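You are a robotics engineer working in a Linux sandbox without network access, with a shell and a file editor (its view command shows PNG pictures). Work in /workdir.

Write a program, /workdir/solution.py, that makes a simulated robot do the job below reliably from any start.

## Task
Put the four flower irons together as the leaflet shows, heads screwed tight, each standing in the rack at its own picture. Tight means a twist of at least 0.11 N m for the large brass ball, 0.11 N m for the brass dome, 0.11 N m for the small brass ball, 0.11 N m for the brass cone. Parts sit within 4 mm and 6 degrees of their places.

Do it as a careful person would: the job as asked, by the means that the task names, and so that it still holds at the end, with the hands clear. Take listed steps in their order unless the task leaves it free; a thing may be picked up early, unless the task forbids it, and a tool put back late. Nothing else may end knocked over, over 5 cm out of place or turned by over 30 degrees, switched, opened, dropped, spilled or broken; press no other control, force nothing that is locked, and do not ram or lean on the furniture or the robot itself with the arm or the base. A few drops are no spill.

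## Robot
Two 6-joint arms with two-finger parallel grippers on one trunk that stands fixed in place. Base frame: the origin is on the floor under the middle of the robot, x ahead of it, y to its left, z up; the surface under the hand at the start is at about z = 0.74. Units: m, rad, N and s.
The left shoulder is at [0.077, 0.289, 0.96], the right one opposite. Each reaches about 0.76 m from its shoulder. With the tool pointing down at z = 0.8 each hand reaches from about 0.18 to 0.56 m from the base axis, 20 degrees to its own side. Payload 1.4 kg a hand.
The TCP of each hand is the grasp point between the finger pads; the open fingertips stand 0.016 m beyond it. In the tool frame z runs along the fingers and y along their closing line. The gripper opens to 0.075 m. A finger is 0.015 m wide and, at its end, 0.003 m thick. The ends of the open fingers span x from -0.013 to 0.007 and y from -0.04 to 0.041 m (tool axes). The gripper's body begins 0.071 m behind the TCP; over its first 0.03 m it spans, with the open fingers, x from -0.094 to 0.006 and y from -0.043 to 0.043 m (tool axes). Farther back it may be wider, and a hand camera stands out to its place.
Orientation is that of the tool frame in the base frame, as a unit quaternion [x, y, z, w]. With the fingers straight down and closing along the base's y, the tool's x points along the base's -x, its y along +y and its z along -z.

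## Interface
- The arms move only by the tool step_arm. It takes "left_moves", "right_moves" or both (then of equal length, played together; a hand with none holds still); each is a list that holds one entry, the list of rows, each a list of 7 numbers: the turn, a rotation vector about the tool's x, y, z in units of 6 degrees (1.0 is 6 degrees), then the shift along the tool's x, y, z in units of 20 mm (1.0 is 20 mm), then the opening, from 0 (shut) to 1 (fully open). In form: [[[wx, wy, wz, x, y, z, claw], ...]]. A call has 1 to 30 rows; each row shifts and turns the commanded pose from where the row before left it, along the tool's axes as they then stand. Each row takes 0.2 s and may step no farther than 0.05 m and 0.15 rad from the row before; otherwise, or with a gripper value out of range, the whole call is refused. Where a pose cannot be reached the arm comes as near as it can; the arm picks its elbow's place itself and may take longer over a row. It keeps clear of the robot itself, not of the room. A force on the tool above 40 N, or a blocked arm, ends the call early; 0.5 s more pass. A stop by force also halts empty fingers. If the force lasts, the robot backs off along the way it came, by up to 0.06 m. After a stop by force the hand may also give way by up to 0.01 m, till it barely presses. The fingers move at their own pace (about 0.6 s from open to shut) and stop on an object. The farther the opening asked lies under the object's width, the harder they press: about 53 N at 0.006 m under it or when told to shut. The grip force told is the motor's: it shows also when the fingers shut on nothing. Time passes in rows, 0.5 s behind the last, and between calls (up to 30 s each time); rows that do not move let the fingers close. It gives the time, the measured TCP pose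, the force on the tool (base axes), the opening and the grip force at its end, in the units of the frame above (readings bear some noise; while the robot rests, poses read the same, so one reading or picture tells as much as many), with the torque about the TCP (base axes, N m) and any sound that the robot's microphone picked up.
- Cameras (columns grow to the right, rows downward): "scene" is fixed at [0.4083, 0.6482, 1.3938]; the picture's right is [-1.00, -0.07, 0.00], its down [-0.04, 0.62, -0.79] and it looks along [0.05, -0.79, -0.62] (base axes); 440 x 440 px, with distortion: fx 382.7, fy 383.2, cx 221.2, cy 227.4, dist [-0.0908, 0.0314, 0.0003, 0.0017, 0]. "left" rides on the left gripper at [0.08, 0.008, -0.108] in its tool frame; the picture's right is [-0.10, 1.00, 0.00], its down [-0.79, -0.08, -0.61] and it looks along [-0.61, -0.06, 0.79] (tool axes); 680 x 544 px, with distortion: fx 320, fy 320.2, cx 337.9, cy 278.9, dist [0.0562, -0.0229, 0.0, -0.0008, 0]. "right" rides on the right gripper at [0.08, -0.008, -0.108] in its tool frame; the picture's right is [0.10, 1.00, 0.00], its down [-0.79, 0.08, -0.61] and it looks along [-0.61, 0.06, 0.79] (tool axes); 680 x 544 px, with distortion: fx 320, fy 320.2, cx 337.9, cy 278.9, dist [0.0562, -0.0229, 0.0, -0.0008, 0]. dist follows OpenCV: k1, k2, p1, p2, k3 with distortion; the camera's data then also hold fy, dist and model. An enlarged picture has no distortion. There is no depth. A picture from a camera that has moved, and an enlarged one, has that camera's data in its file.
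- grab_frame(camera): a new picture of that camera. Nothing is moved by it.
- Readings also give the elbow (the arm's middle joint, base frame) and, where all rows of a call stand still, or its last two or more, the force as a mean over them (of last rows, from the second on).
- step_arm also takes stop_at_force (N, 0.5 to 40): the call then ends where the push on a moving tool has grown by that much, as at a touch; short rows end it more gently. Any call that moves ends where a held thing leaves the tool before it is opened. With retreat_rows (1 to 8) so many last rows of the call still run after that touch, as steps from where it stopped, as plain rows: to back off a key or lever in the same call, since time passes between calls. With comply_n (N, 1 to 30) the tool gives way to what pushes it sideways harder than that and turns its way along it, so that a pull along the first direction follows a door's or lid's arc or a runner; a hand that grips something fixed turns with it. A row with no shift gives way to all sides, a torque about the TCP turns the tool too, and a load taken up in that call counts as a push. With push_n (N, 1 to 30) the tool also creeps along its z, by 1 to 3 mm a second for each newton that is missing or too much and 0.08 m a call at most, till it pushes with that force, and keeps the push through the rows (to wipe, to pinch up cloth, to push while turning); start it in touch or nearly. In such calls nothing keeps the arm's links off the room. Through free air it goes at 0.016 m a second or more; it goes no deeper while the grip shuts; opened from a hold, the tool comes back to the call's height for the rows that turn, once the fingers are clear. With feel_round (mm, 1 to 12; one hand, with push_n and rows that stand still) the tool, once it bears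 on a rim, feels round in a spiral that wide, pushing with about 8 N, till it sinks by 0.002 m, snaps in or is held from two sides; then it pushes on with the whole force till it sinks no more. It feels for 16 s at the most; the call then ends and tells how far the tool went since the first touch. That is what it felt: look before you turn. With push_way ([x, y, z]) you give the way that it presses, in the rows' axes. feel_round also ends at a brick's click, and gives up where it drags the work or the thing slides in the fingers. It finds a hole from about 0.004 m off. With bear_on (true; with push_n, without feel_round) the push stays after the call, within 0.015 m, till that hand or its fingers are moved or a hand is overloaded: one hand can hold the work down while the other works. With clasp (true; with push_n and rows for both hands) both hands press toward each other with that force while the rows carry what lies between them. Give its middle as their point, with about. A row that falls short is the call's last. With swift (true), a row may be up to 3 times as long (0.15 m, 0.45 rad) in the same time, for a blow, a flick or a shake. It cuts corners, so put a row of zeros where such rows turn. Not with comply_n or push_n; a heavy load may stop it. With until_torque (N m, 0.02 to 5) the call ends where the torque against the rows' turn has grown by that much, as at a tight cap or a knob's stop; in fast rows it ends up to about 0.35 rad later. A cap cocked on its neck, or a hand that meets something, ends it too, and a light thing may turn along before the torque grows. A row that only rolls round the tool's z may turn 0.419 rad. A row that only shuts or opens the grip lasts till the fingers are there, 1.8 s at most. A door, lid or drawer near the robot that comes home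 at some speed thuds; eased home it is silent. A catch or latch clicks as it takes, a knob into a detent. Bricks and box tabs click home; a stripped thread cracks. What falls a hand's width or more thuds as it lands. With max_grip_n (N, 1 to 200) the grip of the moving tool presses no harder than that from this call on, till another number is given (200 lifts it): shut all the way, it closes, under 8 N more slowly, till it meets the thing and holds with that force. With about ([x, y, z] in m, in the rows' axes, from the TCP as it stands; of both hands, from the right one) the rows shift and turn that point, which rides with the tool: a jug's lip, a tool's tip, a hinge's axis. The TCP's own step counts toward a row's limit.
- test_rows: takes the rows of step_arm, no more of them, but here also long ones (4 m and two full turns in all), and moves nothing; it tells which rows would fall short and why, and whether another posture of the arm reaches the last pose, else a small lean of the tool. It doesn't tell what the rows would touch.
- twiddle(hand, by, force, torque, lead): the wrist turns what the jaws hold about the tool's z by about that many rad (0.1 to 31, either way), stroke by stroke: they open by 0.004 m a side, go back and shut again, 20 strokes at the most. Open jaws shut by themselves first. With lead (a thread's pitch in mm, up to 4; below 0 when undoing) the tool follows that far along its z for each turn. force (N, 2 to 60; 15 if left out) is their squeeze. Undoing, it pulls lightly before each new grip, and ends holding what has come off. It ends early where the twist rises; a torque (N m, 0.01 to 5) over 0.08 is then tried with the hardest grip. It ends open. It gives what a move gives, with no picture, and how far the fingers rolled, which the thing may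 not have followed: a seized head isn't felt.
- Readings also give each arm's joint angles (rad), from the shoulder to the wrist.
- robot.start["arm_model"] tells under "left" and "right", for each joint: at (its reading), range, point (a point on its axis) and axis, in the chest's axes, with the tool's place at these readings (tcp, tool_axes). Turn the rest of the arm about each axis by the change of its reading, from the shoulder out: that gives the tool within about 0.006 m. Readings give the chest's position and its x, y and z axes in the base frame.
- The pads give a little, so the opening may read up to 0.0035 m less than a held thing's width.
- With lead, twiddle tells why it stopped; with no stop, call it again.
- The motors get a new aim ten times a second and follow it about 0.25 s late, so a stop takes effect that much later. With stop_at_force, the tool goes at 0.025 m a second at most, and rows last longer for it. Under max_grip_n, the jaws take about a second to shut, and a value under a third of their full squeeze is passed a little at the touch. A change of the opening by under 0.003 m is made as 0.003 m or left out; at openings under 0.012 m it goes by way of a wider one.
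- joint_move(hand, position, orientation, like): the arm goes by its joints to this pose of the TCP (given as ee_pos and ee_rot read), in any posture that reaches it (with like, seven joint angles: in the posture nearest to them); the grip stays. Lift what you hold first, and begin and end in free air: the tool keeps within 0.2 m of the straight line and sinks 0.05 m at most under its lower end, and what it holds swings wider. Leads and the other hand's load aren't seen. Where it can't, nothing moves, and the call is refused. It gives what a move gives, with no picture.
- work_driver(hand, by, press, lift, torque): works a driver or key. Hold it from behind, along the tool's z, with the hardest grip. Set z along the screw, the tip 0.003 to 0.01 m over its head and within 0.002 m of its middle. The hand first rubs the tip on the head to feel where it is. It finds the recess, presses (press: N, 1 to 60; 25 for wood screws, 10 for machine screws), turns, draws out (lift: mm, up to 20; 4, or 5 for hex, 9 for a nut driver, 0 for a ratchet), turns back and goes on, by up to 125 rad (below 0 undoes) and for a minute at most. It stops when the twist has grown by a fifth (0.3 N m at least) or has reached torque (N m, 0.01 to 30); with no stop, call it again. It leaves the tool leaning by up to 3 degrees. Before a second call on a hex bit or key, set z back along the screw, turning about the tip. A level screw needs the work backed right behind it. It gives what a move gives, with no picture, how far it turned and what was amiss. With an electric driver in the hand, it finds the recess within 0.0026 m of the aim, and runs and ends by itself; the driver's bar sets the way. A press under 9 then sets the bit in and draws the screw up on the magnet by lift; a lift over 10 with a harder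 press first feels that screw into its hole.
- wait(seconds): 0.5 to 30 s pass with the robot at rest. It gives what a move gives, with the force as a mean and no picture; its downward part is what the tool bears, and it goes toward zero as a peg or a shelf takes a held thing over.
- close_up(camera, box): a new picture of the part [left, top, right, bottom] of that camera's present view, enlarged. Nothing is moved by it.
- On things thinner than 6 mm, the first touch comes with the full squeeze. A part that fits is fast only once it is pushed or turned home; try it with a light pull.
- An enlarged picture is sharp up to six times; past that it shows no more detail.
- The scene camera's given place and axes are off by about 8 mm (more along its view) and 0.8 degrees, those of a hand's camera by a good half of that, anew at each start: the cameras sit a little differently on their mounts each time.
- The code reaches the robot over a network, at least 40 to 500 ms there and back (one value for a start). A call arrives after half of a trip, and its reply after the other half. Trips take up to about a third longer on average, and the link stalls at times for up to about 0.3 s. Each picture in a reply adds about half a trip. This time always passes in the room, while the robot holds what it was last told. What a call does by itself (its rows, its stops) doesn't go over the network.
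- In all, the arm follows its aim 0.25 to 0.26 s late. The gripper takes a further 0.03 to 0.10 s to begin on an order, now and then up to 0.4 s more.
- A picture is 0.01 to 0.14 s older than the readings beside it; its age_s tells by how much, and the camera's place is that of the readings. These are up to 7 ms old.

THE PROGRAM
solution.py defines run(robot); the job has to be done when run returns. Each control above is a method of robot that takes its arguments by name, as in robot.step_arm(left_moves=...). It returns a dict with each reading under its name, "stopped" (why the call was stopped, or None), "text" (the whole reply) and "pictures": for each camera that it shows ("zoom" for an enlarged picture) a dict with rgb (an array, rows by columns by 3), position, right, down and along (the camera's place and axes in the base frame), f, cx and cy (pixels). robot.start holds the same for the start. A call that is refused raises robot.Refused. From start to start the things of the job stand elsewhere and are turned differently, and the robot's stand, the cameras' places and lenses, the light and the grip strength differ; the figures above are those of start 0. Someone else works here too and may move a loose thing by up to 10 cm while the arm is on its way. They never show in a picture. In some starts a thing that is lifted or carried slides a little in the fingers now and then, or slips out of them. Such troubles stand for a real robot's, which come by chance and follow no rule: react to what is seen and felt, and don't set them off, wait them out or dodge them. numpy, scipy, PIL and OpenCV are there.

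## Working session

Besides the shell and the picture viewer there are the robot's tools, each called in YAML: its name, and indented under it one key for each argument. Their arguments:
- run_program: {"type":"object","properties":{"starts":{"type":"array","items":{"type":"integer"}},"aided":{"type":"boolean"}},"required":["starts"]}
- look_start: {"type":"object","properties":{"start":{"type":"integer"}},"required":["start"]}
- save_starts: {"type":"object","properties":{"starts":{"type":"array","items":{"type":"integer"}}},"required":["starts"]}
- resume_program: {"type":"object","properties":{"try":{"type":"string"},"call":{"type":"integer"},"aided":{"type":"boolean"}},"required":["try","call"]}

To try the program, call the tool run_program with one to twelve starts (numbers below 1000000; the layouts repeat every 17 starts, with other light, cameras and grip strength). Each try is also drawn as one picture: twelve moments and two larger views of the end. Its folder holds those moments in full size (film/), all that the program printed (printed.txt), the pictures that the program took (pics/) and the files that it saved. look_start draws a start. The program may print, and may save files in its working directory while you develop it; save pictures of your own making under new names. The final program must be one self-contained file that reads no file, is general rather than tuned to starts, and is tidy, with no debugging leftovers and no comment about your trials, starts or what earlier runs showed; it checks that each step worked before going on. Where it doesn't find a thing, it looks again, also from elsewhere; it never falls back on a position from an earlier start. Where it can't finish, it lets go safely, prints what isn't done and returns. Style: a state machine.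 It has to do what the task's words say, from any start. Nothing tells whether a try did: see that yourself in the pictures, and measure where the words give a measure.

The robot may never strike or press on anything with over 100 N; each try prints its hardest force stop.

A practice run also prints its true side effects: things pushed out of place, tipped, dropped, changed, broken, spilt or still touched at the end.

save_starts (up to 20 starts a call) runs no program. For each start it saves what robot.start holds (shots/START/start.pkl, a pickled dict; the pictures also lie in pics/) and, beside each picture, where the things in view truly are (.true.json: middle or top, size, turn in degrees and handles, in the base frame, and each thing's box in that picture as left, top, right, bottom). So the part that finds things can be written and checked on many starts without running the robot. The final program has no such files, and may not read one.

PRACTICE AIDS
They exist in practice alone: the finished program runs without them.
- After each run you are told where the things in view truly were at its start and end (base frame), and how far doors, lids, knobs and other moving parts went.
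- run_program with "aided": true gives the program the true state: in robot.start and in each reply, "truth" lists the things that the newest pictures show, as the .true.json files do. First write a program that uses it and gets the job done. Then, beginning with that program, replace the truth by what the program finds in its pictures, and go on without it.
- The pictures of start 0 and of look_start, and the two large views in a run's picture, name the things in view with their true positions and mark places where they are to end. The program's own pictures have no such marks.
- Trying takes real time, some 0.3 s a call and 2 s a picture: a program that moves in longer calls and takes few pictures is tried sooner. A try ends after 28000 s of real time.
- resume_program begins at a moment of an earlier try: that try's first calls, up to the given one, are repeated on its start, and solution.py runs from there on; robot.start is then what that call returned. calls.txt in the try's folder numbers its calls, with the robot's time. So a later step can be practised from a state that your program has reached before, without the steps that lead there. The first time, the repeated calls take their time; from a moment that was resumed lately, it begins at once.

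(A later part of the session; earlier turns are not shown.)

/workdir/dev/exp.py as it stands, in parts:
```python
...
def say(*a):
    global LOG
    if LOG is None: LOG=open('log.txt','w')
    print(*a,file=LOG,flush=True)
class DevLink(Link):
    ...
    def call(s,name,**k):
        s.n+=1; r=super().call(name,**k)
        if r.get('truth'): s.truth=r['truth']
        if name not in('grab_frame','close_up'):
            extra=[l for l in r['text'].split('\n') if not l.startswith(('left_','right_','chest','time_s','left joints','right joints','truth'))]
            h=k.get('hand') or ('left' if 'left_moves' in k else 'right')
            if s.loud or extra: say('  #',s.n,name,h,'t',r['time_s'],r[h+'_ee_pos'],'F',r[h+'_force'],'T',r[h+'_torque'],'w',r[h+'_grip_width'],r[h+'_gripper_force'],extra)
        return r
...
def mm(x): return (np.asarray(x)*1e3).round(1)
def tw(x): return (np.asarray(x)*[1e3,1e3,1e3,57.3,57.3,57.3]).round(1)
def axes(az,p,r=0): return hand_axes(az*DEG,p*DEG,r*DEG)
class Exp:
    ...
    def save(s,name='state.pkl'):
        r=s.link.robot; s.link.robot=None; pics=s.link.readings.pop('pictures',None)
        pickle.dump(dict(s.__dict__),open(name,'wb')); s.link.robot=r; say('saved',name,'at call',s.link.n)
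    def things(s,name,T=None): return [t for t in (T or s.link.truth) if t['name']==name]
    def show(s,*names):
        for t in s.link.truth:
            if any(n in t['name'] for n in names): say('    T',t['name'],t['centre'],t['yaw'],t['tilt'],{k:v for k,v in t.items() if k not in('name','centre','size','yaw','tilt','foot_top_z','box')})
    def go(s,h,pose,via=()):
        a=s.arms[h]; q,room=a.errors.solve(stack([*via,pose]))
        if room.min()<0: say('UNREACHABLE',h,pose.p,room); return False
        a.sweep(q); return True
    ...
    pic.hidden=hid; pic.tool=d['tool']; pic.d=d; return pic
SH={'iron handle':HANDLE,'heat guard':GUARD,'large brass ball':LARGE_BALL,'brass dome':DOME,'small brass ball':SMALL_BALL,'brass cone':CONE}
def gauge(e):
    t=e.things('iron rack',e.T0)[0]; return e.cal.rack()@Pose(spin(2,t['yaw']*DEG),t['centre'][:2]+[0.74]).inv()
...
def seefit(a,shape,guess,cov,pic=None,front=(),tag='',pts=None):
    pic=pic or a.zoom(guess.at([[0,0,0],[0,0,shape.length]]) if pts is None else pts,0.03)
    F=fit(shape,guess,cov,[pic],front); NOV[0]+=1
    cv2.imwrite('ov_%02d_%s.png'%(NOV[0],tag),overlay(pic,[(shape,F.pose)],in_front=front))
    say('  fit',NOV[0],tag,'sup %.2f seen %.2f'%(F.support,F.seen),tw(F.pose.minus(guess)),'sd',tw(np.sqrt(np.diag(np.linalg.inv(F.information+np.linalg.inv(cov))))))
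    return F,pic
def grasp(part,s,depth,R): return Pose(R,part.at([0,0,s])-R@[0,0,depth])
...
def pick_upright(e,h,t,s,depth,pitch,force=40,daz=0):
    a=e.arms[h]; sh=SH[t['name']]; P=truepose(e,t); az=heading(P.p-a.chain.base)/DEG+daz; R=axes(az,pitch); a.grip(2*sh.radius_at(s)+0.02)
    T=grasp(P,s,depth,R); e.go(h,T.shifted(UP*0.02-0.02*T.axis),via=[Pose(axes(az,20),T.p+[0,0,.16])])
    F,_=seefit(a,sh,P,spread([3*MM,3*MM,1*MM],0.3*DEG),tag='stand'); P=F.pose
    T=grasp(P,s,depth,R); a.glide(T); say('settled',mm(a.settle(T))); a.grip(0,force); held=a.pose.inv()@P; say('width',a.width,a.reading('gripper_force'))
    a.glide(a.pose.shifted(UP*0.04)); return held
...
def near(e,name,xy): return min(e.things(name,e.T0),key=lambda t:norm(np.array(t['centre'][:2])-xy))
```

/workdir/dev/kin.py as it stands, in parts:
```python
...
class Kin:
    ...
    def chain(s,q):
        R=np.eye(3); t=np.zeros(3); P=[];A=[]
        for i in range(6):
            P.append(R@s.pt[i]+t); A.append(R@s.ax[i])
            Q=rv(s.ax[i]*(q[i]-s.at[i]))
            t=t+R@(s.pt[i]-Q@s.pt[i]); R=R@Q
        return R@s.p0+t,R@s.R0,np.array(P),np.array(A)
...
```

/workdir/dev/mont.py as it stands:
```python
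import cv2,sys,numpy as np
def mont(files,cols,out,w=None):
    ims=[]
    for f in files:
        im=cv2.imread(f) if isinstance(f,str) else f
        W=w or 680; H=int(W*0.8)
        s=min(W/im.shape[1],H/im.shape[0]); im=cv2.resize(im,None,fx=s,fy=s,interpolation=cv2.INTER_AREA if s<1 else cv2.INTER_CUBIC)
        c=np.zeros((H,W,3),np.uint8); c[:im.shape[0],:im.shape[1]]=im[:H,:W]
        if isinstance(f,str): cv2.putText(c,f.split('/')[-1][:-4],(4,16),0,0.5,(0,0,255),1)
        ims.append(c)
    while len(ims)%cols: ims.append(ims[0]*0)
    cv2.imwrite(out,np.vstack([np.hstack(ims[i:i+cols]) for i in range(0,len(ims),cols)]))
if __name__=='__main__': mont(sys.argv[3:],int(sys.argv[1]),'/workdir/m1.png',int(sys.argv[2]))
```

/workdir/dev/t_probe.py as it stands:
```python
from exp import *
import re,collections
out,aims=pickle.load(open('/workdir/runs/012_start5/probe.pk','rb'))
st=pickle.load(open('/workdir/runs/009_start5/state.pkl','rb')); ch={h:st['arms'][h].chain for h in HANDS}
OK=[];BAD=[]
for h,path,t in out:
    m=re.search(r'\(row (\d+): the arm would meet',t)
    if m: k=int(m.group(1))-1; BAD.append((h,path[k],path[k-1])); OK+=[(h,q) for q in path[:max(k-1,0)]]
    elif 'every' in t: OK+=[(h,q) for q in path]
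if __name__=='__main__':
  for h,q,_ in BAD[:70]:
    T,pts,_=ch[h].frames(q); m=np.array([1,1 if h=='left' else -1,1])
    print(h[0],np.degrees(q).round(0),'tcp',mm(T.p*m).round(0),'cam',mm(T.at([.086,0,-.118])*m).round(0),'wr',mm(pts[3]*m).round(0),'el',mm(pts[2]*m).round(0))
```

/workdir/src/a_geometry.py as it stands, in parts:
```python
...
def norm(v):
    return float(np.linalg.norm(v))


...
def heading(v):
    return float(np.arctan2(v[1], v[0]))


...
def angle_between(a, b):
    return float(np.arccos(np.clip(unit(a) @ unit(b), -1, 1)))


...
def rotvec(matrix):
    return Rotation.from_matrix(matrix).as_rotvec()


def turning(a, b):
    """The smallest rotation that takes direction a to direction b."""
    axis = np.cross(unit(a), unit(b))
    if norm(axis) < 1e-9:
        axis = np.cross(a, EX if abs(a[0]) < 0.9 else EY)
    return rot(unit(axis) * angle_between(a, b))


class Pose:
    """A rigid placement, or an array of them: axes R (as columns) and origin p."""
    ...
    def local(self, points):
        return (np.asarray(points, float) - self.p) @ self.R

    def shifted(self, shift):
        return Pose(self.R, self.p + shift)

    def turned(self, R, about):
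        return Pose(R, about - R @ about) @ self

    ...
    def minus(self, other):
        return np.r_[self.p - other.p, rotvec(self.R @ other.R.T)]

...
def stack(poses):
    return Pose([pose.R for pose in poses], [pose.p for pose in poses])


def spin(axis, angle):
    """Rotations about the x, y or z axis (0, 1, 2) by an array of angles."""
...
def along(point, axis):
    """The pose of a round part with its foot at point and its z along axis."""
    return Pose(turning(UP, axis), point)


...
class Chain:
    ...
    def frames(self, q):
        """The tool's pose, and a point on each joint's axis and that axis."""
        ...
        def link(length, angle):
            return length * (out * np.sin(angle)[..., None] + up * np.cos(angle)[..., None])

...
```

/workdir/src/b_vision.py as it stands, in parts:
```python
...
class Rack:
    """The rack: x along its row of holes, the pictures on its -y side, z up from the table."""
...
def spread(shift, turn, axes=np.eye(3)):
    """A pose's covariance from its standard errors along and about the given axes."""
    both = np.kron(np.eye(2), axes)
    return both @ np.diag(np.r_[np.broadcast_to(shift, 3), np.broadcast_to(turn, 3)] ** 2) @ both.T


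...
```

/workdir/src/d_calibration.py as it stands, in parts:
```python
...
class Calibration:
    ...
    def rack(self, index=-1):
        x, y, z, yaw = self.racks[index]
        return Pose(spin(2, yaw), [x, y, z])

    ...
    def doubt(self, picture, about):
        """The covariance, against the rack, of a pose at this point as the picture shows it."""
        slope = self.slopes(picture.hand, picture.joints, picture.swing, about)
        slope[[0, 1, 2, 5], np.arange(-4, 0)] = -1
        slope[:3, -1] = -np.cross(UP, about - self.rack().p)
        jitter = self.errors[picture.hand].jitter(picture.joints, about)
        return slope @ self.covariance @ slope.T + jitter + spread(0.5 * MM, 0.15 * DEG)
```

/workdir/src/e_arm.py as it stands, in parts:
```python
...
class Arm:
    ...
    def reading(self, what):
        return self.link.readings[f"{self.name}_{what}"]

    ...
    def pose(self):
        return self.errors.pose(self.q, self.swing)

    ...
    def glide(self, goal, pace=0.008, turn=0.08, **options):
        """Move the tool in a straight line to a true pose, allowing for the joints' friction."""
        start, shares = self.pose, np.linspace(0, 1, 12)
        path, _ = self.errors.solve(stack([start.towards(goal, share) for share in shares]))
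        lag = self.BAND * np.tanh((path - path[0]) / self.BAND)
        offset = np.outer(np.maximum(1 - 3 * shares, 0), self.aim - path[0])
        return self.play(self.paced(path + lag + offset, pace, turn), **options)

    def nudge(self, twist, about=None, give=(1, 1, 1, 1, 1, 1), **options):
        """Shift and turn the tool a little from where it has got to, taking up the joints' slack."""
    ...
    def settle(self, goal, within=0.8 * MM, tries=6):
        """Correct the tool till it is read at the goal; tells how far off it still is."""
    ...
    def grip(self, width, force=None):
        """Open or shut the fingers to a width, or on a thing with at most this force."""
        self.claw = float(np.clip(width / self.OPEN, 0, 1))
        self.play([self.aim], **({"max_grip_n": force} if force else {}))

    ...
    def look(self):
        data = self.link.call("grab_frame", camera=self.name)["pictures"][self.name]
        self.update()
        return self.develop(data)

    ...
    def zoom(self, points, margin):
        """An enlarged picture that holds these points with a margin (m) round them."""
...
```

View /workdir/runs/012_start5/film.png

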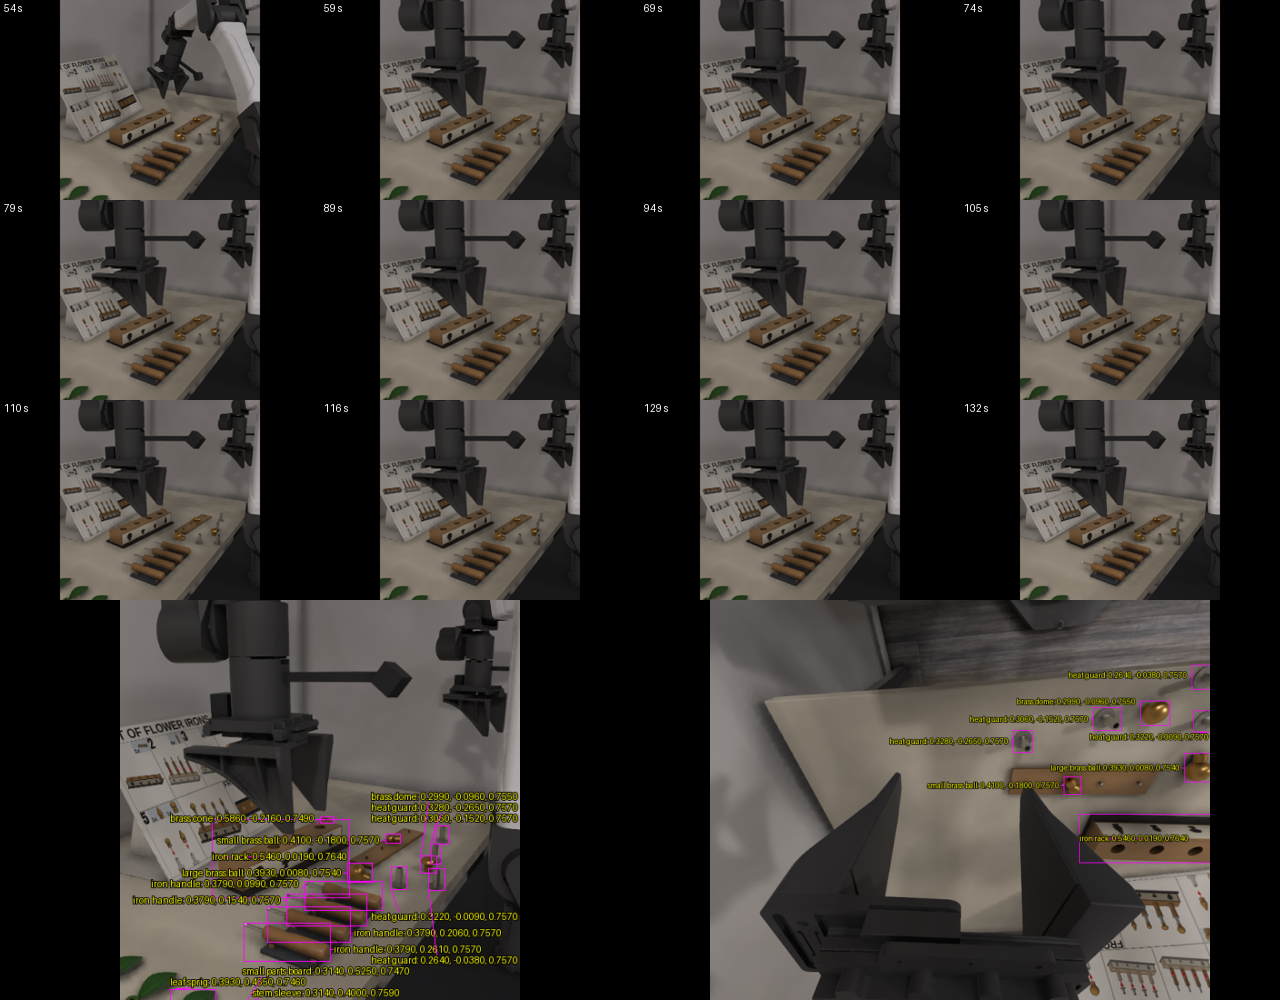

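```bash
cd /workdir/dev; cat > t_body.py <<'E'
from t_probe import *
def balls(w=0.075):
    B=[]
    for side in (1,-1):
        for x,z,t in [(4,13,3),(-2,13,3),(3,4,5),(-12,4,5),(2,-10,7),(-23,-8,7),(-12,-10,7),(0,-25,12),(-20,-25,12),(-40,-27,12),(-3,-45,20),(-30,-45,20),(-58,-46,20),(-82,-60,24)]:
            B.append((x,side*(w*500+t/2),z,max(t/2,3)))
    for x in (-82,-44,-6):
        for y in (-32,0,32): B.append((x,y,-73,14))
    for z in (-100,-130,-160,-185): B.append((-44,0,z,29))
    B+= [(86,0,-118,18),(50,0,-130,6),(15,0,-135,6)]
    return np.array(B)*MM
B=balls()
def cloud(h,Q):
    T,pts,ax=ch[h].frames(np.array(Q)); X=np.einsum('nij,kj->nki',T.R,B[:,:3])+T.p[:,None]
    side=ax[:,4]; yawm=pts[:,4,None]-side[:,None]*np.array([0.05,0.08])[:,None]
    X=np.concatenate([X,pts[:,3:4],yawm],1); r=np.r_[B[:,3],0.04,0.03,0.03]
    return X*[1,1 if h=='left' else -1,1],r
def allc(L):
    X=np.concatenate([cloud(h,[l[1] for l in L if l[0]==h])[0] for h in HANDS]); return X,cloud('left',[L[0][1]])[1]
XO,r=allc(OK[::2]); XB,_=allc(BAD)
print(XO.shape,XB.shape)
# free-space map: min of x-r over ok samples by (y,z) cell
for z in np.arange(0.72,1.2,0.04):
    row=[]
    for y in np.arange(-0.2,0.56,0.06):
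        m=(abs(XO[...,1]-y)<0.03)&(abs(XO[...,2]-z)<0.02); v=(XO[...,0]-r)[m]
        row.append('%4d'%(v.min()*1e3) if len(v) else '   .')
    print('%.2f'%z,*row)
def sd(X,p):
    x0,z0,rc,zc=p
    d=np.stack([X[...,0]-x0,abs(X[...,1])-0.42,X[...,2]-z0],-1); box=np.linalg.norm(np.maximum(d,0),axis=-1)+np.minimum(d.max(-1),0)
    d=np.stack([np.hypot(X[...,0]-0.06,abs(X[...,1])-0.3)-rc,X[...,2]-zc],-1); cyl=np.linalg.norm(np.maximum(d,0),axis=-1)+np.minimum(d.max(-1),0)
    return (np.minimum(box,cyl)-r).min(-1)
best=[]
for x0 in (0.15,0.16,0.17,0.18,0.19):
  for z0 in (0.88,0.9,0.92,0.94):
    for rc in (0.05,0.07,0.09):
      for zc in (1.0,1.04):
        p=(x0,z0,rc,zc); a=(sd(XB,p)>0).sum(); b=(sd(XO[::3],p)<0).mean(); best.append((a,round(b,3),p))
best.sort(); 
for k in sorted(set(b[0] for b in best))[:12]: print(min([b for b in best if b[0]==k],key=lambda b:b[1]))
E
python3 t_body.py
```

```text
(7941, 47, 3) (149, 47, 3)
0.72  378  220  185  180  344  321  323  342  340  350  320  269  280
0.76  280  233  180  205  170  220  259  203  201  183  169  185  260
0.80  199  205  177  193  178  200  175  177  174  174  173  143  166
0.84  199  196  184  169  177  173  175  168  181  172  168  132  151
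0.88   83   83  117  110   81   74  114  103  119  137   87  110  137
0.92   78   74   88   56   63   62   63  -21  116   90   65   75   70
0.96   65   88   47   45   68   36   49    0  116   95  -13   80   49
1.00   83   89   55   45   45   15   27   28  101   25    4   49   47
1.04  136  127   70   21    5   24   25   15   64   48   31   73   34
1.08  157   79   37   15   25   10   33   65   64   52   75   62   37
1.12  230  115   38   67   53   47   73   17   55   82   77   86  130
1.16    .  182  122  116   91   38   53   72   38   79   94   62  175
(np.int64(0), np.float64(0.023), (0.17, 0.88, 0.07, 1.04))
(np.int64(1), np.float64(0.079), (0.19, 0.94, 0.07, 1.0))
(np.int64(2), np.float64(0.079), (0.19, 0.94, 0.05, 1.04))
(np.int64(3), np.float64(0.067), (0.18, 0.94, 0.05, 1.04))
(np.int64(4), np.float64(0.04), (0.17, 0.92, 0.07, 1.0))
(np.int64(5), np.float64(0.026), (0.17, 0.9, 0.07, 1.0))
(np.int64(6), np.float64(0.052), (0.18, 0.92, 0.05, 1.04))
(np.int64(7), np.float64(0.016), (0.17, 0.88, 0.07, 1.0))
(np.int64(8), np.float64(0.014), (0.17, 0.88, 0.05, 1.04))
(np.int64(10), np.float64(0.05), (0.18, 0.92, 0.05, 1.0))
(np.int64(11), np.float64(0.037), (0.17, 0.92, 0.05, 1.0))
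(np.int64(13), np.float64(0.022), (0.17, 0.9, 0.05, 1.0))
```

```bash
cd /workdir; cat >> dev/exp.py <<'E'
def stairs(e,a,sh,held,measure,gaps,tag=''):
    """measure(pic,F)-> target point for the foot at zero gap"""
    for gap in gaps:
        pic=measure(None,None); F,_=seefit(a,sh,a.pose@held,spread(0.6*MM,0.6*DEG),pic=pic,tag='held'); tgt=measure(pic,F)
        miss=np.r_[tgt+UP*gap*MM-F.pose.p,rotvec(turning(F.pose.axis,UP))]; say('stair: off',mm(F.pose.p-tgt),'tilt',tw(miss)[3:5])
        T=a.pose; a.nudge(miss,F.pose.p); say('   went',tw(a.pose.minus(T)),'asked',tw(miss))
    return tgt
def put_handle2(e,t,hole,tilt=-28):
    a=e.arms['left']; G=gauge(e); hd=t['yaw']+90; ax=G.R@spin(2,hd*DEG)@EX
    P=along(G.at(t['centre'])-ax*0.0695,ax); T=grasp(P,0.086,0.009,axes(heading(ax)/DEG,tilt)); a.grip(0.042)
    e.go('left',T.shifted(UP*0.03-0.01*ax),via=[Pose(axes(hd,0),T.p+[-.02,0,.12])])
    F,_=seefit(a,HANDLE,P,spread([3*MM,3*MM,1*MM],[0.3*DEG,0.3*DEG,2*DEG]),tag='lying'); P=F.pose
    T=grasp(P,0.086,0.0105,axes(heading(P.axis)/DEG,tilt)); a.glide(T); say('settled',mm(a.settle(T)))
    a.grip(0,40); held=a.pose.inv()@P; say('width',a.width,a.reading('gripper_force'))
    a.glide(a.pose.shifted(UP*0.03-0.01*ax))
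    H=e.cal.rack().at([Rack.HOLES_X[hole],0,Rack.TOP]); az=heading(H-a.chain.base)
    def tool_for(held,foot):
        R=axes(az/DEG,90+tilt); R=turning(R@held.axis,UP)@R; return Pose(R,foot-R@held.p)
    e.go('left',tool_for(held,H+UP*0.04),via=[Pose(axes(hd,10),T.p+[-.02,0,.13]),tool_for(held,H+UP*0.07-0.04*EX)])
    pic=a.look(); F,_=seefit(a,HANDLE,a.pose@held,spread(1.5*MM,1.5*DEG),pic=pic,tag='held'); held=a.pose.inv()@F.pose
    a.glide(tool_for(held,H+UP*0.022),pace=0.004)
    def measure(pic,F):
        if pic is None: return a.look()
        R,_=seefit(a,Rack(),e.cal.rack(),e.cal.doubt(pic,e.cal.rack().at(Rack.middle)),pic=pic,tag='rack',front=[(HANDLE,F.pose)])
        return R.pose.at([Rack.HOLES_X[hole],0,Rack.TOP])
    stairs(e,a,HANDLE,held,measure,(12,5,-8))
    a.nudge(np.r_[0,0,H[2]-0.038-(a.pose@held).p[2],0,0,0]); say('foot',mm((a.pose@held).p-H))
    a.grip(0.045); a.glide(a.pose.shifted(-0.05*a.pose.axis)); pic=a.look(); e.show('handle','rack')
    a.glide(a.pose.shifted(-0.05*a.pose.axis),pace=0.02)
    return H
def hover2(e,h,sh,held,hole,gaps,front=(),daz=0):
    a=e.arms[h]; HP=along(e.cal.rack().at([Rack.HOLES_X[hole],0,0.0125]),UP); tip=HP.at([0,0,HANDLE.length]); az=heading(tip-a.chain.base)/DEG+daz
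    def tool_for(held,foot):
        R=axes(az,angle_between(held.axis,-UP)/DEG); R=turning(R@held.axis,UP)@R; return Pose(R,foot-R@held.p)
    T=tool_for(held,tip+UP*0.035); e.go(h,T,via=[a.pose.shifted(UP*0.15),T.shifted(UP*0.01-0.04*EX)])
    F,_=seefit(a,sh,a.pose@held,spread(1.5*MM,2*DEG),tag='held'); held=a.pose.inv()@F.pose; say('held',mm(held.p),held.axis)
    a.glide(tool_for(held,tip+UP*0.02),pace=0.004)
    def measure(pic,F):
        if pic is None: return a.zoom([tip+UP*0.04,tip-UP*0.07],0.015)
        R,_=seefit(a,HANDLE,HP,spread([1.5*MM,1.5*MM,1*MM],0.7*DEG),pic=pic,tag='handle',front=[(sh,F.pose)]+[(GUARD,HP@Pose(p=[0,0,0.099]))]*len(front))
        e.HP=R.pose; return R.pose.at([0,0,HANDLE.length])
    stairs(e,a,sh,held,measure,gaps)
    return held,e.HP
def snap(a,HP,name,lo=0.11,hi=0.17):
    pic=a.zoom([HP.at([0,0,lo]),HP.at([0,0,hi])],0.01); cv2.imwrite(name+'.png',pic.rgb[...,::-1]); return pic
E
cat > solution.py <<'E'
import sys; sys.path.insert(0,'/workdir/dev')
from exp import *
def run(robot):
    e=Exp(robot,'/workdir/runs/009_start5/state.pkl'); a=e.arms['left']
    hs=sorted(e.things('iron handle',e.T0),key=lambda t:-t['centre'][1])
    put_handle2(e,hs[0],1)
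    held=pick_upright(e,'left',near(e,'heat guard',[0.322,-0.009]),0.024,0.004,40,daz=0)
    held,HP=hover2(e,'left',GUARD,held,1,(12,5,-10)); e.link.loud=True
    a.nudge(np.r_[0,0,0.099-HP.local((a.pose@held).p)[2],0,0,0]); say('foot',mm(HP.local((a.pose@held).p)))
    a.grip(0.035); a.glide(a.pose.shifted(-0.04*a.pose.axis)); snap(a,HP,'z_guard'); e.show('guard','handle'); e.link.loud=False
    a.glide(a.pose.shifted(-0.05*a.pose.axis),pace=0.02)
    held=pick_upright(e,'left',near(e,'brass dome',[0.3,-0.1]),0.0186,0.004,40)
    held,HP=hover2(e,'left',DOME,held,1,(12,5,-3),front=[1]); e.link.loud=True
    for dz in range(3):
        snap(a,HP,'z%02d'%dz); e.show('dome','handle'); say('foot',mm(HP.local((a.pose@held).p)))
        a.nudge(np.r_[0,0,-0.003,0,0,0])
    snap(a,HP,'z03'); e.show('dome','handle'); e.held=held; T=a.pose
    a.grip(0.045); snap(a,HP,'z04'); e.show('dome','guard','handle'); e.save()
    c=HP.at([0,0,0.15])
    for k in range(6):
        a.glide(T.turned(spin(2,25*DEG),c)); a.grip(0,20); a.glide(T.turned(spin(2,-25*DEG),c)); a.grip(0.045); snap(a,HP,'z1%d'%k,0.06); e.show('dome','handle')
E
```

```text
(no output)
```

resume_program:
  try: "009_start5"
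  call: 39
  aided: true

```text
start 5: the program ran to its end; ended at 227 s after 106 calls; force stops 0; side effects: iron dome is still touched; picture: runs/013_start5/film.png
truly, at the start (base frame, m): iron rack middle [0.546, 0.019, 0.764], turned -96.0 degrees; iron handle middle [0.379, 0.261, 0.757], turned -90.0 degrees; heat guard middle [0.322, -0.009, 0.757], turned -101.0 degrees; iron handle middle [0.379, 0.206, 0.757], turned -90.0 degrees; heat guard middle [0.306, -0.152, 0.757], turned -71.0 degrees; iron handle middle [0.379, 0.154, 0.757], turned -90.0 degrees; heat guard middle [0.328, -0.265, 0.757], turned 95.0 degrees; iron handle middle [0.379, 0.099, 0.757], turned -90.0 degrees; heat guard middle [0.264, -0.038, 0.757], turned 162.0 degrees; large brass ball middle [0.393, 0.008, 0.754], turned -175.0 degrees; brass dome middle [0.299, -0.096, 0.755], turned 32.0 degrees; small brass ball middle [0.41, -0.18, 0.757], turned -146.0 degrees; brass cone middle [0.586, -0.216, 0.749], turned 179.0 degrees; handle rest middle [0.358, 0.18, 0.745], turned -90.0 degrees; peg board middle [0.409, -0.163, 0.748], turned -94.0 degrees; stem sleeve middle [0.314, 0.4, 0.759], turned -90.0 degrees
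truly, at the end (base frame, m): iron rack middle [0.546, 0.019, 0.764], turned -96.0 degrees; iron handle middle [0.549, 0.053, 0.822], turned -117.0 degrees; heat guard middle [0.55, 0.052, 0.869], turned -85.0 degrees; iron handle middle [0.379, 0.206, 0.757], turned -90.0 degrees; heat guard middle [0.306, -0.152, 0.757], turned -71.0 degrees; iron handle middle [0.379, 0.154, 0.757], turned -90.0 degrees; heat guard middle [0.328, -0.265, 0.757], turned 95.0 degrees; iron handle middle [0.379, 0.099, 0.757], turned -90.0 degrees; heat guard middle [0.264, -0.038, 0.757], turned 162.0 degrees; large brass ball middle [0.393, 0.008, 0.754], turned -175.0 degrees; brass dome middle [0.162, -0.023, 0.061], turned -89.0 degrees; small brass ball middle [0.41, -0.18, 0.757], turned -146.0 degrees; brass cone middle [0.586, -0.216, 0.749], turned 179.0 degrees; leaflet middle [0.782, 0.012, 0.873], turned -83.0 degrees; handle rest middle [0.358, 0.18, 0.745], turned -90.0 degrees; peg board middle [0.409, -0.163, 0.748], turned -94.0 degrees
```

```bash
cd /workdir; cat runs/013_start5/log.txt | cut -c1-220 | grep -v "T iron handle \[0.379\|T handle rest\|T heat guard \[0.[23]" | head -110; cd runs/013_start5; python3 ../../dev/mont.py 4 330 z_guard.png z00.png z01.png z02.png z03.png z04.png z10.png z11.png
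```

```text
  fit 1 lying sup 0.89 seen 0.97 [-0.1  0.1  1.6 -0.   0.   0.2] sd [0.2 0.  0.4 0.3 0.3 0.1]
settled 3.1
width 0.0216 37.4
  fit 2 held sup 0.87 seen 0.81 [-2.9  0.8  0.5  0.1  1.   0. ] sd [0.6 0.3 0.2 0.5 0.9 1.5]
  fit 3 held sup 0.84 seen 0.80 [-0.6 -1.1 -0.2  0.1  0.1 -0. ] sd [0.3 0.2 0.2 0.2 0.4 0.6]
  fit 4 rack sup 1.00 seen 0.43 [-1.1  1.2 -2.3  0.2  0.2  0.2] sd [0.4 0.4 0.3 0.1 0.2 0.1]
stair: off [-2.5 -1.  20.2] tilt [-0.3 -0.7]
   went [-0.2 -0.1 -8.  -0.4 -0.7 -0.3] asked [ 2.5  1.  -8.2 -0.3 -0.7  0. ]
  fit 5 held sup 0.87 seen 0.81 [ 0.6  1.7  0.   0.2  0.  -0. ] sd [0.3 0.2 0.2 0.2 0.4 0.6]
  fit 6 rack sup 1.00 seen 0.49 [-1.   1.  -2.   0.2  0.2  0.2] sd [0.4 0.3 0.2 0.1 0.2 0.1]
stair: off [-0.4  1.2 12.2] tilt [-0. -0.]
   went [ 1.2  0.1 -6.8  0.   0.   0.1] asked [ 0.4 -1.2 -7.2 -0.  -0.   0. ]
  fit 7 held sup 0.83 seen 0.81 [-0.1  0.1 -0.   0.1  0.  -0. ] sd [0.3 0.2 0.2 0.2 0.4 0.6]
  fit 8 rack sup 1.00 seen 0.48 [-1.5 -0.1 -1.9  0.2  0.2  0.1] sd [0.4 0.3 0.2 0.1 0.2 0.2]
stair: off [0.4 0.8 5.4] tilt [ 0. -0.]
   went [ 0.4  0.2 -7.4 -0.2 -0.4  0.2] asked [ -0.4  -0.8 -13.4   0.   -0.    0. ]
foot [ 14.   -6.3 -20.2]
    T iron rack [0.546, 0.019, 0.764] -96.0 0 {}
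    T iron handle [0.549, 0.053, 0.822] -107.0 0 {}
  fit 9 stand sup 0.97 seen 1.00 [ 1.4 -1.4  0.8 -0.1  0.3  0. ] sd [0.1 0.2 0.1 0.2 0.1 0.3]
settled 0.7
width 0.0108 38.2
  fit 10 held sup 0.94 seen 0.72 [ 0.   0.9  0.5  0.  -0.3  0. ] sd [0.2 0.1 0.1 0.2 0.2 2. ]
held [15.7  0.4 21.4] [-0.6401  0.0013 -0.7683]
  fit 11 held sup 0.96 seen 0.74 [ 0.2  0.4 -1.1  0.1  0.  -0. ] sd [0.2 0.1 0.1 0.2 0.2 0.6]
  fit 12 handle sup 0.60 seen 0.71 [ 1.9  0.6  0.3 -0.2 -0.8 -0. ] sd [0.4 0.2 0.4 0.2 0.4 0.7]
stair: off [-2.  -1.8 15.5] tilt [-0.3 -0.8]
   went [ 1.6  2.2 -5.9 -0.2 -0.8  0. ] asked [ 2.   1.8 -3.5 -0.3 -0.8  0. ]
  fit 13 held sup 0.95 seen 0.74 [-0.1 -0.2 -0.4 -0.  -0.1  0. ] sd [0.2 0.1 0.1 0.2 0.2 0.6]
  fit 14 handle sup 0.66 seen 0.69 [-0.   1.4  2.   0.5  0.5 -0. ] sd [0.4 0.2 0.4 0.3 0.5 0.7]
stair: off [-1.7  0.5  8.5] tilt [0. 0.]
   went [ 1.8 -0.7 -0.4 -0.  -0.4  0.1] asked [ 1.7 -0.5 -3.5  0.   0.   0. ]
  fit 15 held sup 0.97 seen 0.73 [ 0.3  0.5  0.1 -0.1 -0.1 -0. ] sd [0.2 0.1 0.1 0.2 0.2 0.6]
  fit 16 handle sup 0.65 seen 0.69 [ 0.1  2.2  1.5  0.3  0.3 -0. ] sd [0.4 0.2 0.4 0.2 0.4 0.7]
stair: off [ 1.2 -0.8  9.2] tilt [0.1 0.4]
   went [ -1.    2.  -18.5  -0.1   0.3   0. ] asked [ -1.2   0.8 -19.2   0.1   0.4   0. ]
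  # 82 step_arm left t 115.2 [0.5453, 0.0518, 0.892] F [0.9, 0.0, 0.2] T [-0.01, 0.03, -0.01] w 0.0108 38.8 []
foot [ -0.9   1.  102.2]
  # 83 step_arm left t 116.2 [0.5453, 0.0515, 0.8917] F [0.0, 0.7, 0.3] T [0.02, 0.03, 0.02] w 0.035 0.1 []
  # 84 step_arm left t 118.2 [0.523, 0.0631, 0.9213] F [3.1, -1.7, 0.5] T [-0.06, -0.02, 0.01] w 0.035 0.1 []
    T iron handle [0.549, 0.053, 0.822] -107.0 0 {}
    T heat guard [0.549, 0.054, 0.869] -78.0 0 {}
  fit 17 stand sup 0.47 seen 1.00 [ 2.8 -1.   1.  -0.   0.2  0. ] sd [0.3 0.5 0.4 0.3 0.2 0.3]
settled 0.6
width 0.0285 34.9
  # 96 step_arm left t 135.9 [0.295, -0.1108, 0.9137] F [-1.0, 0.3, 0.6] T [0.04, -0.01, -0.03] w 0.0 44.5 ['heard: thud', 'stopped in row 4 (left hand): the held thing left the tool; the commanded pose is now the measur
  fit 18 held sup 0.00 seen 0.75 [0. 0. 0. 0. 0. 0.] sd [1.5 1.5 1.5 2.  2.  2. ]
held [12.5 -0.4 18.1] [-0.6433  0.0039 -0.7656]
  fit 19 held sup 0.00 seen 0.76 [0. 0. 0. 0. 0. 0.] sd [0.6 0.6 0.6 0.6 0.6 0.6]
  fit 20 handle sup 0.87 seen 0.34 [-0.8  2.  -1.   0.3  0.5 -0. ] sd [0.3 0.1 0.3 0.2 0.4 0.7]
stair: off [-2.8 -2.7 19.8] tilt [-0.4 -0. ]
   went [ 3.7  3.7 -6.3 -0.3  0.1  0.1] asked [ 2.8  2.7 -7.8 -0.4 -0.   0. ]
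  fit 21 held sup 0.00 seen 0.78 [0. 0. 0. 0. 0. 0.] sd [0.6 0.6 0.6 0.6 0.6 0.6]
  fit 22 handle sup 0.89 seen 0.34 [-1.6  0.4 -1.8  0.3  0.5  0. ] sd [0.3 0.2 0.3 0.2 0.4 0.7]
stair: off [ 1.7  2.3 14.3] tilt [-0.1 -0.1]
   went [-0.  -1.3 -9.5 -0.   0.  -0. ] asked [-1.7 -2.3 -9.3 -0.1 -0.1  0. ]
  fit 23 held sup 0.00 seen 0.75 [0. 0. 0. 0. 0. 0.] sd [0.6 0.6 0.6 0.6 0.6 0.6]
  fit 24 handle sup 0.90 seen 0.32 [-0.7  0.4 -1.1  0.2  0.2 -0. ] sd [0.3 0.1 0.3 0.3 0.4 0.7]
stair: off [1.4 0.8 4.2] tilt [-0.  -0.1]
   went [-1.  -0.  -8.8 -0.1 -0.2 -0.1] asked [-1.4 -0.8 -7.2 -0.  -0.1  0. ]
    T iron handle [0.549, 0.053, 0.822] -107.0 0 {}
    T brass dome [0.162, -0.023, 0.061] -89.0 111 {}
foot [  0.5   0.7 134.4]
  # 108 step_arm left t 160.2 [0.5459, 0.0495, 0.9151] F [1.1, -0.3, 1.2] T [0.03, 0.05, -0.02] w 0.0 45.0 []
    T iron handle [0.549, 0.053, 0.822] -107.0 0 {}
    T brass dome [0.162, -0.023, 0.061] -89.0 111 {}
foot [  0.9  -0.1 132.5]
  # 110 step_arm left t 161.2 [0.5468, 0.0494, 0.9143] F [1.6, 0.2, 1.0] T [0.03, -0.01, -0.01] w 0.0 44.2 []
    T iron handle [0.549, 0.053, 0.822] -107.0 0 {}
    T brass dome [0.162, -0.023, 0.061] -89.0 111 {}
foot [  1.9  -0.4 131.6]
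  # 112 step_arm left t 162.2 [0.5475, 0.0493, 0.9131] F [0.6, 0.7, 1.3] T [0.05, 0.09, 0.0] w 0.0 44.1 []
    T iron handle [0.549, 0.053, 0.822] -108.0 0 {}
    T brass dome [0.162, -0.023, 0.061] -89.0 111 {}
  # 114 step_arm left t 163.6 [0.5465, 0.0495, 0.9126] F [-1.2, 0.0, 0.7] T [-0.02, -0.02, 0.03] w 0.0455 0.0 []
    T iron handle [0.549, 0.054, 0.822] -107.0 0 {}
    T heat guard [0.549, 0.054, 0.869] -78.0 0 {}
    T brass dome [0.162, -0.023, 0.061] -89.0 111 {}
saved state.pkl at call 115
  # 116 step_arm left t 165.8 [0.5472, 0.0486, 0.9115] F [-4.5, 2.8, -0.2] T [-0.02, -0.01, -0.03] w 0.0455 0.0 []
  # 117 step_arm left t 169.0 [0.5478, 0.0482, 0.9103] F [-0.4, 0.4, 0.1] T [-0.04, 0.02, -0.01] w 0.0 43.9 []
  # 118 step_arm left t 172.0 [0.5475, 0.0497, 0.9142] F [-5.1, 2.2, -1.7] T [-0.01, -0.06, 0.04] w 0.0 44.8 []
  # 119 step_arm left t 173.2 [0.5473, 0.0497, 0.9143] F [0.3, 0.3, 1.5] T [-0.01, 0.01, 0.01] w 0.0451 0.1 []
    T iron handle [0.55, 0.053, 0.822] -113.0 0 {}
    T brass dome [0.162, -0.023, 0.061] -89.0 111 {}
  # 121 step_arm left t 176.4 [0.5476, 0.0483, 0.9147] F [0.1, 0.2, 0.6] T [-0.01, 0.02, -0.03] w 0.0451 0.1 []
  # 122 step_arm left t 179.8 [0.5483, 0.0473, 0.914] F [0.6, -0.2, 0.2] T [0.01, 0.0, -0.01] w 0.0009 0.1 []
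  # 123 step_arm left t 182.8 [0.5472, 0.0496, 0.9128] F [-2.8, 1.7, -0.4] T [0.0, -0.02, 0.04] w 0.0009 0.0 []
  # 124 step_arm left t 184.0 [0.5472, 0.0501, 0.9113] F [-1.1, 0.2, 0.8] T [-0.03, 0.02, 0.01] w 0.0453 0.1 []
    T iron handle [0.55, 0.053, 0.822] -114.0 0 {}
    T brass dome [0.162, -0.023, 0.061] -89.0 111 {}
  # 126 step_arm left t 187.2 [0.5476, 0.0483, 0.9159] F [-3.3, 2.9, -1.3] T [-0.03, -0.08, -0.03] w 0.0453 0.0 []
  # 127 step_arm left t 190.5 [0.5476, 0.0486, 0.9142] F [1.6, -1.3, 0.5] T [0.02, 0.0, 0.04] w 0.0 44.6 []
  # 128 step_arm left t 193.5 [0.5474, 0.05, 0.9126] F [-6.0, 1.7, -1.3] T [0.0, -0.04, 0.06] w 0.0 44.3 []
  # 129 step_arm left t 194.7 [0.5472, 0.0501, 0.9117] F [-1.2, 1.0, -0.1] T [-0.02, -0.01, 0.0] w 0.0446 0.0 []
    T iron handle [0.55, 0.053, 0.822] -115.0 0 {}
    T brass dome [0.162, -0.023, 0.061] -89.0 111 {}
  # 131 step_arm left t 197.9 [0.5475, 0.0483, 0.9152] F [-7.8, 4.7, -1.7] T [-0.01, -0.04, -0.04] w 0.0446 0.2 []
  # 132 step_arm left t 201.1 [0.5481, 0.0477, 0.9144] F [0.7, -0.2, 1.0] T [0.0, 0.0, 0.01] w 0.0 0.0 []
  # 133 step_arm left t 204.1 [0.5469, 0.0489, 0.9126] F [-3.5, 1.4, -0.4] T [0.0, -0.02, 0.05] w 0.0 0.2 []
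  # 134 step_arm left t 205.3 [0.5476, 0.05, 0.9125] F [-2.3, 0.0, 0.0] T [-0.01, 0.0, 0.01] w 0.0449 0.1 []
    T iron handle [0.55, 0.053, 0.822] -116.0 0 {}
    T brass dome [0.162, -0.023, 0.061] -89.0 111 {}
  # 136 step_arm left t 208.6 [0.5484, 0.0495, 0.9165] F [1.4, -0.4, 0.0] T [-0.04, 0.1, -0.07] w 0.0449 0.0 []
  # 137 step_arm left t 211.8 [0.5479, 0.0491, 0.9138] F [1.1, -1.7, 0.3] T [0.02, 0.02, 0.02] w 0.0 0.2 []
  # 138 step_arm left t 215.0 [0.5478, 0.0493, 0.9118] F [-10.1, 3.1, -2.1] T [0.01, -0.09, 0.08] w 0.0 0.1 []
  # 139 step_arm left t 216.1 [0.5478, 0.0495, 0.9121] F [-1.0, -0.2, 0.0] T [-0.03, -0.03, 0.02] w 0.0453 0.0 []
    T iron handle [0.55, 0.053, 0.822] -117.0 0 {}
    T brass dome [0.162, -0.023, 0.061] -89.0 111 {}
  # 141 step_arm left t 219.3 [0.5474, 0.0486, 0.9146] F [-3.2, 3.3, -1.2] T [0.02, -0.03, -0.08] w 0.0453 0.1 []
```

View /workdir/m1.png

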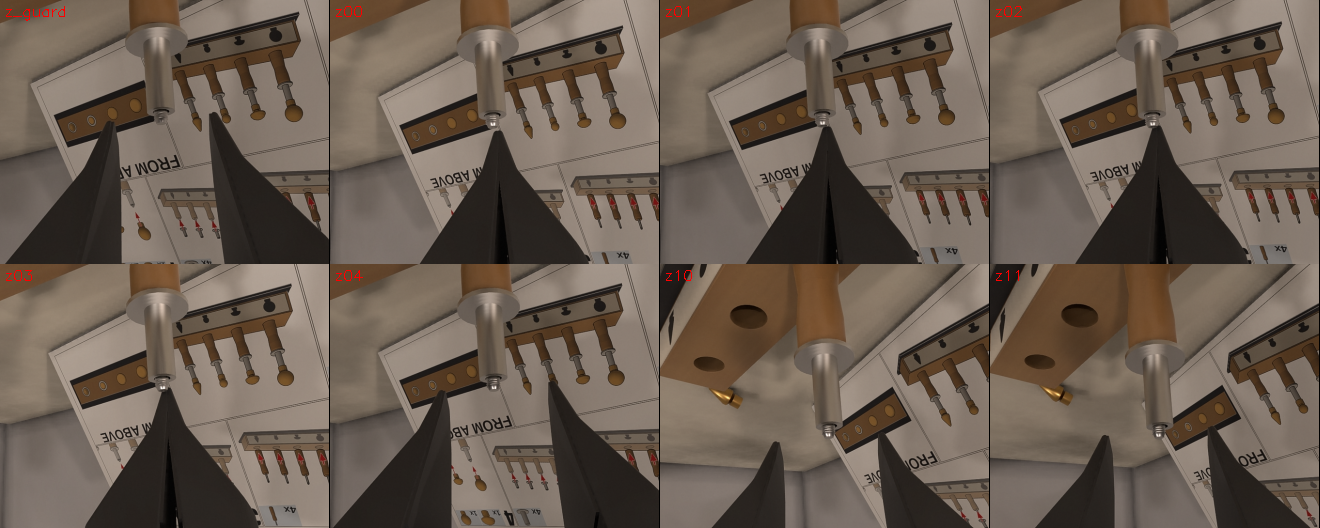

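```bash
cd /workdir; python3 - <<'E'
import cv2,numpy as np
ims=[]
for f in ['runs/013_start5/ov_17_stand.png','runs/011_start5/ov_13_stand.png','runs/011_start5/ov_14_held.png','runs/011_start5/z06.png']:
    im=cv2.imread(f); print(im.shape); ims.append(im)
cv2.imwrite('m1.png',np.vstack([np.hstack(ims[:2]),np.hstack(ims[2:])]))
E
grep "# 96" runs/013_start5/log.txt
```

```text
(545, 680, 3)
(545, 680, 3)
(545, 680, 3)
(545, 680, 3)
  # 96 step_arm left t 135.9 [0.295, -0.1108, 0.9137] F [-1.0, 0.3, 0.6] T [0.04, -0.01, -0.03] w 0.0 44.5 ['heard: thud', 'stopped in row 4 (left hand): the held thing left the tool; the commanded pose is now the measured one']
```

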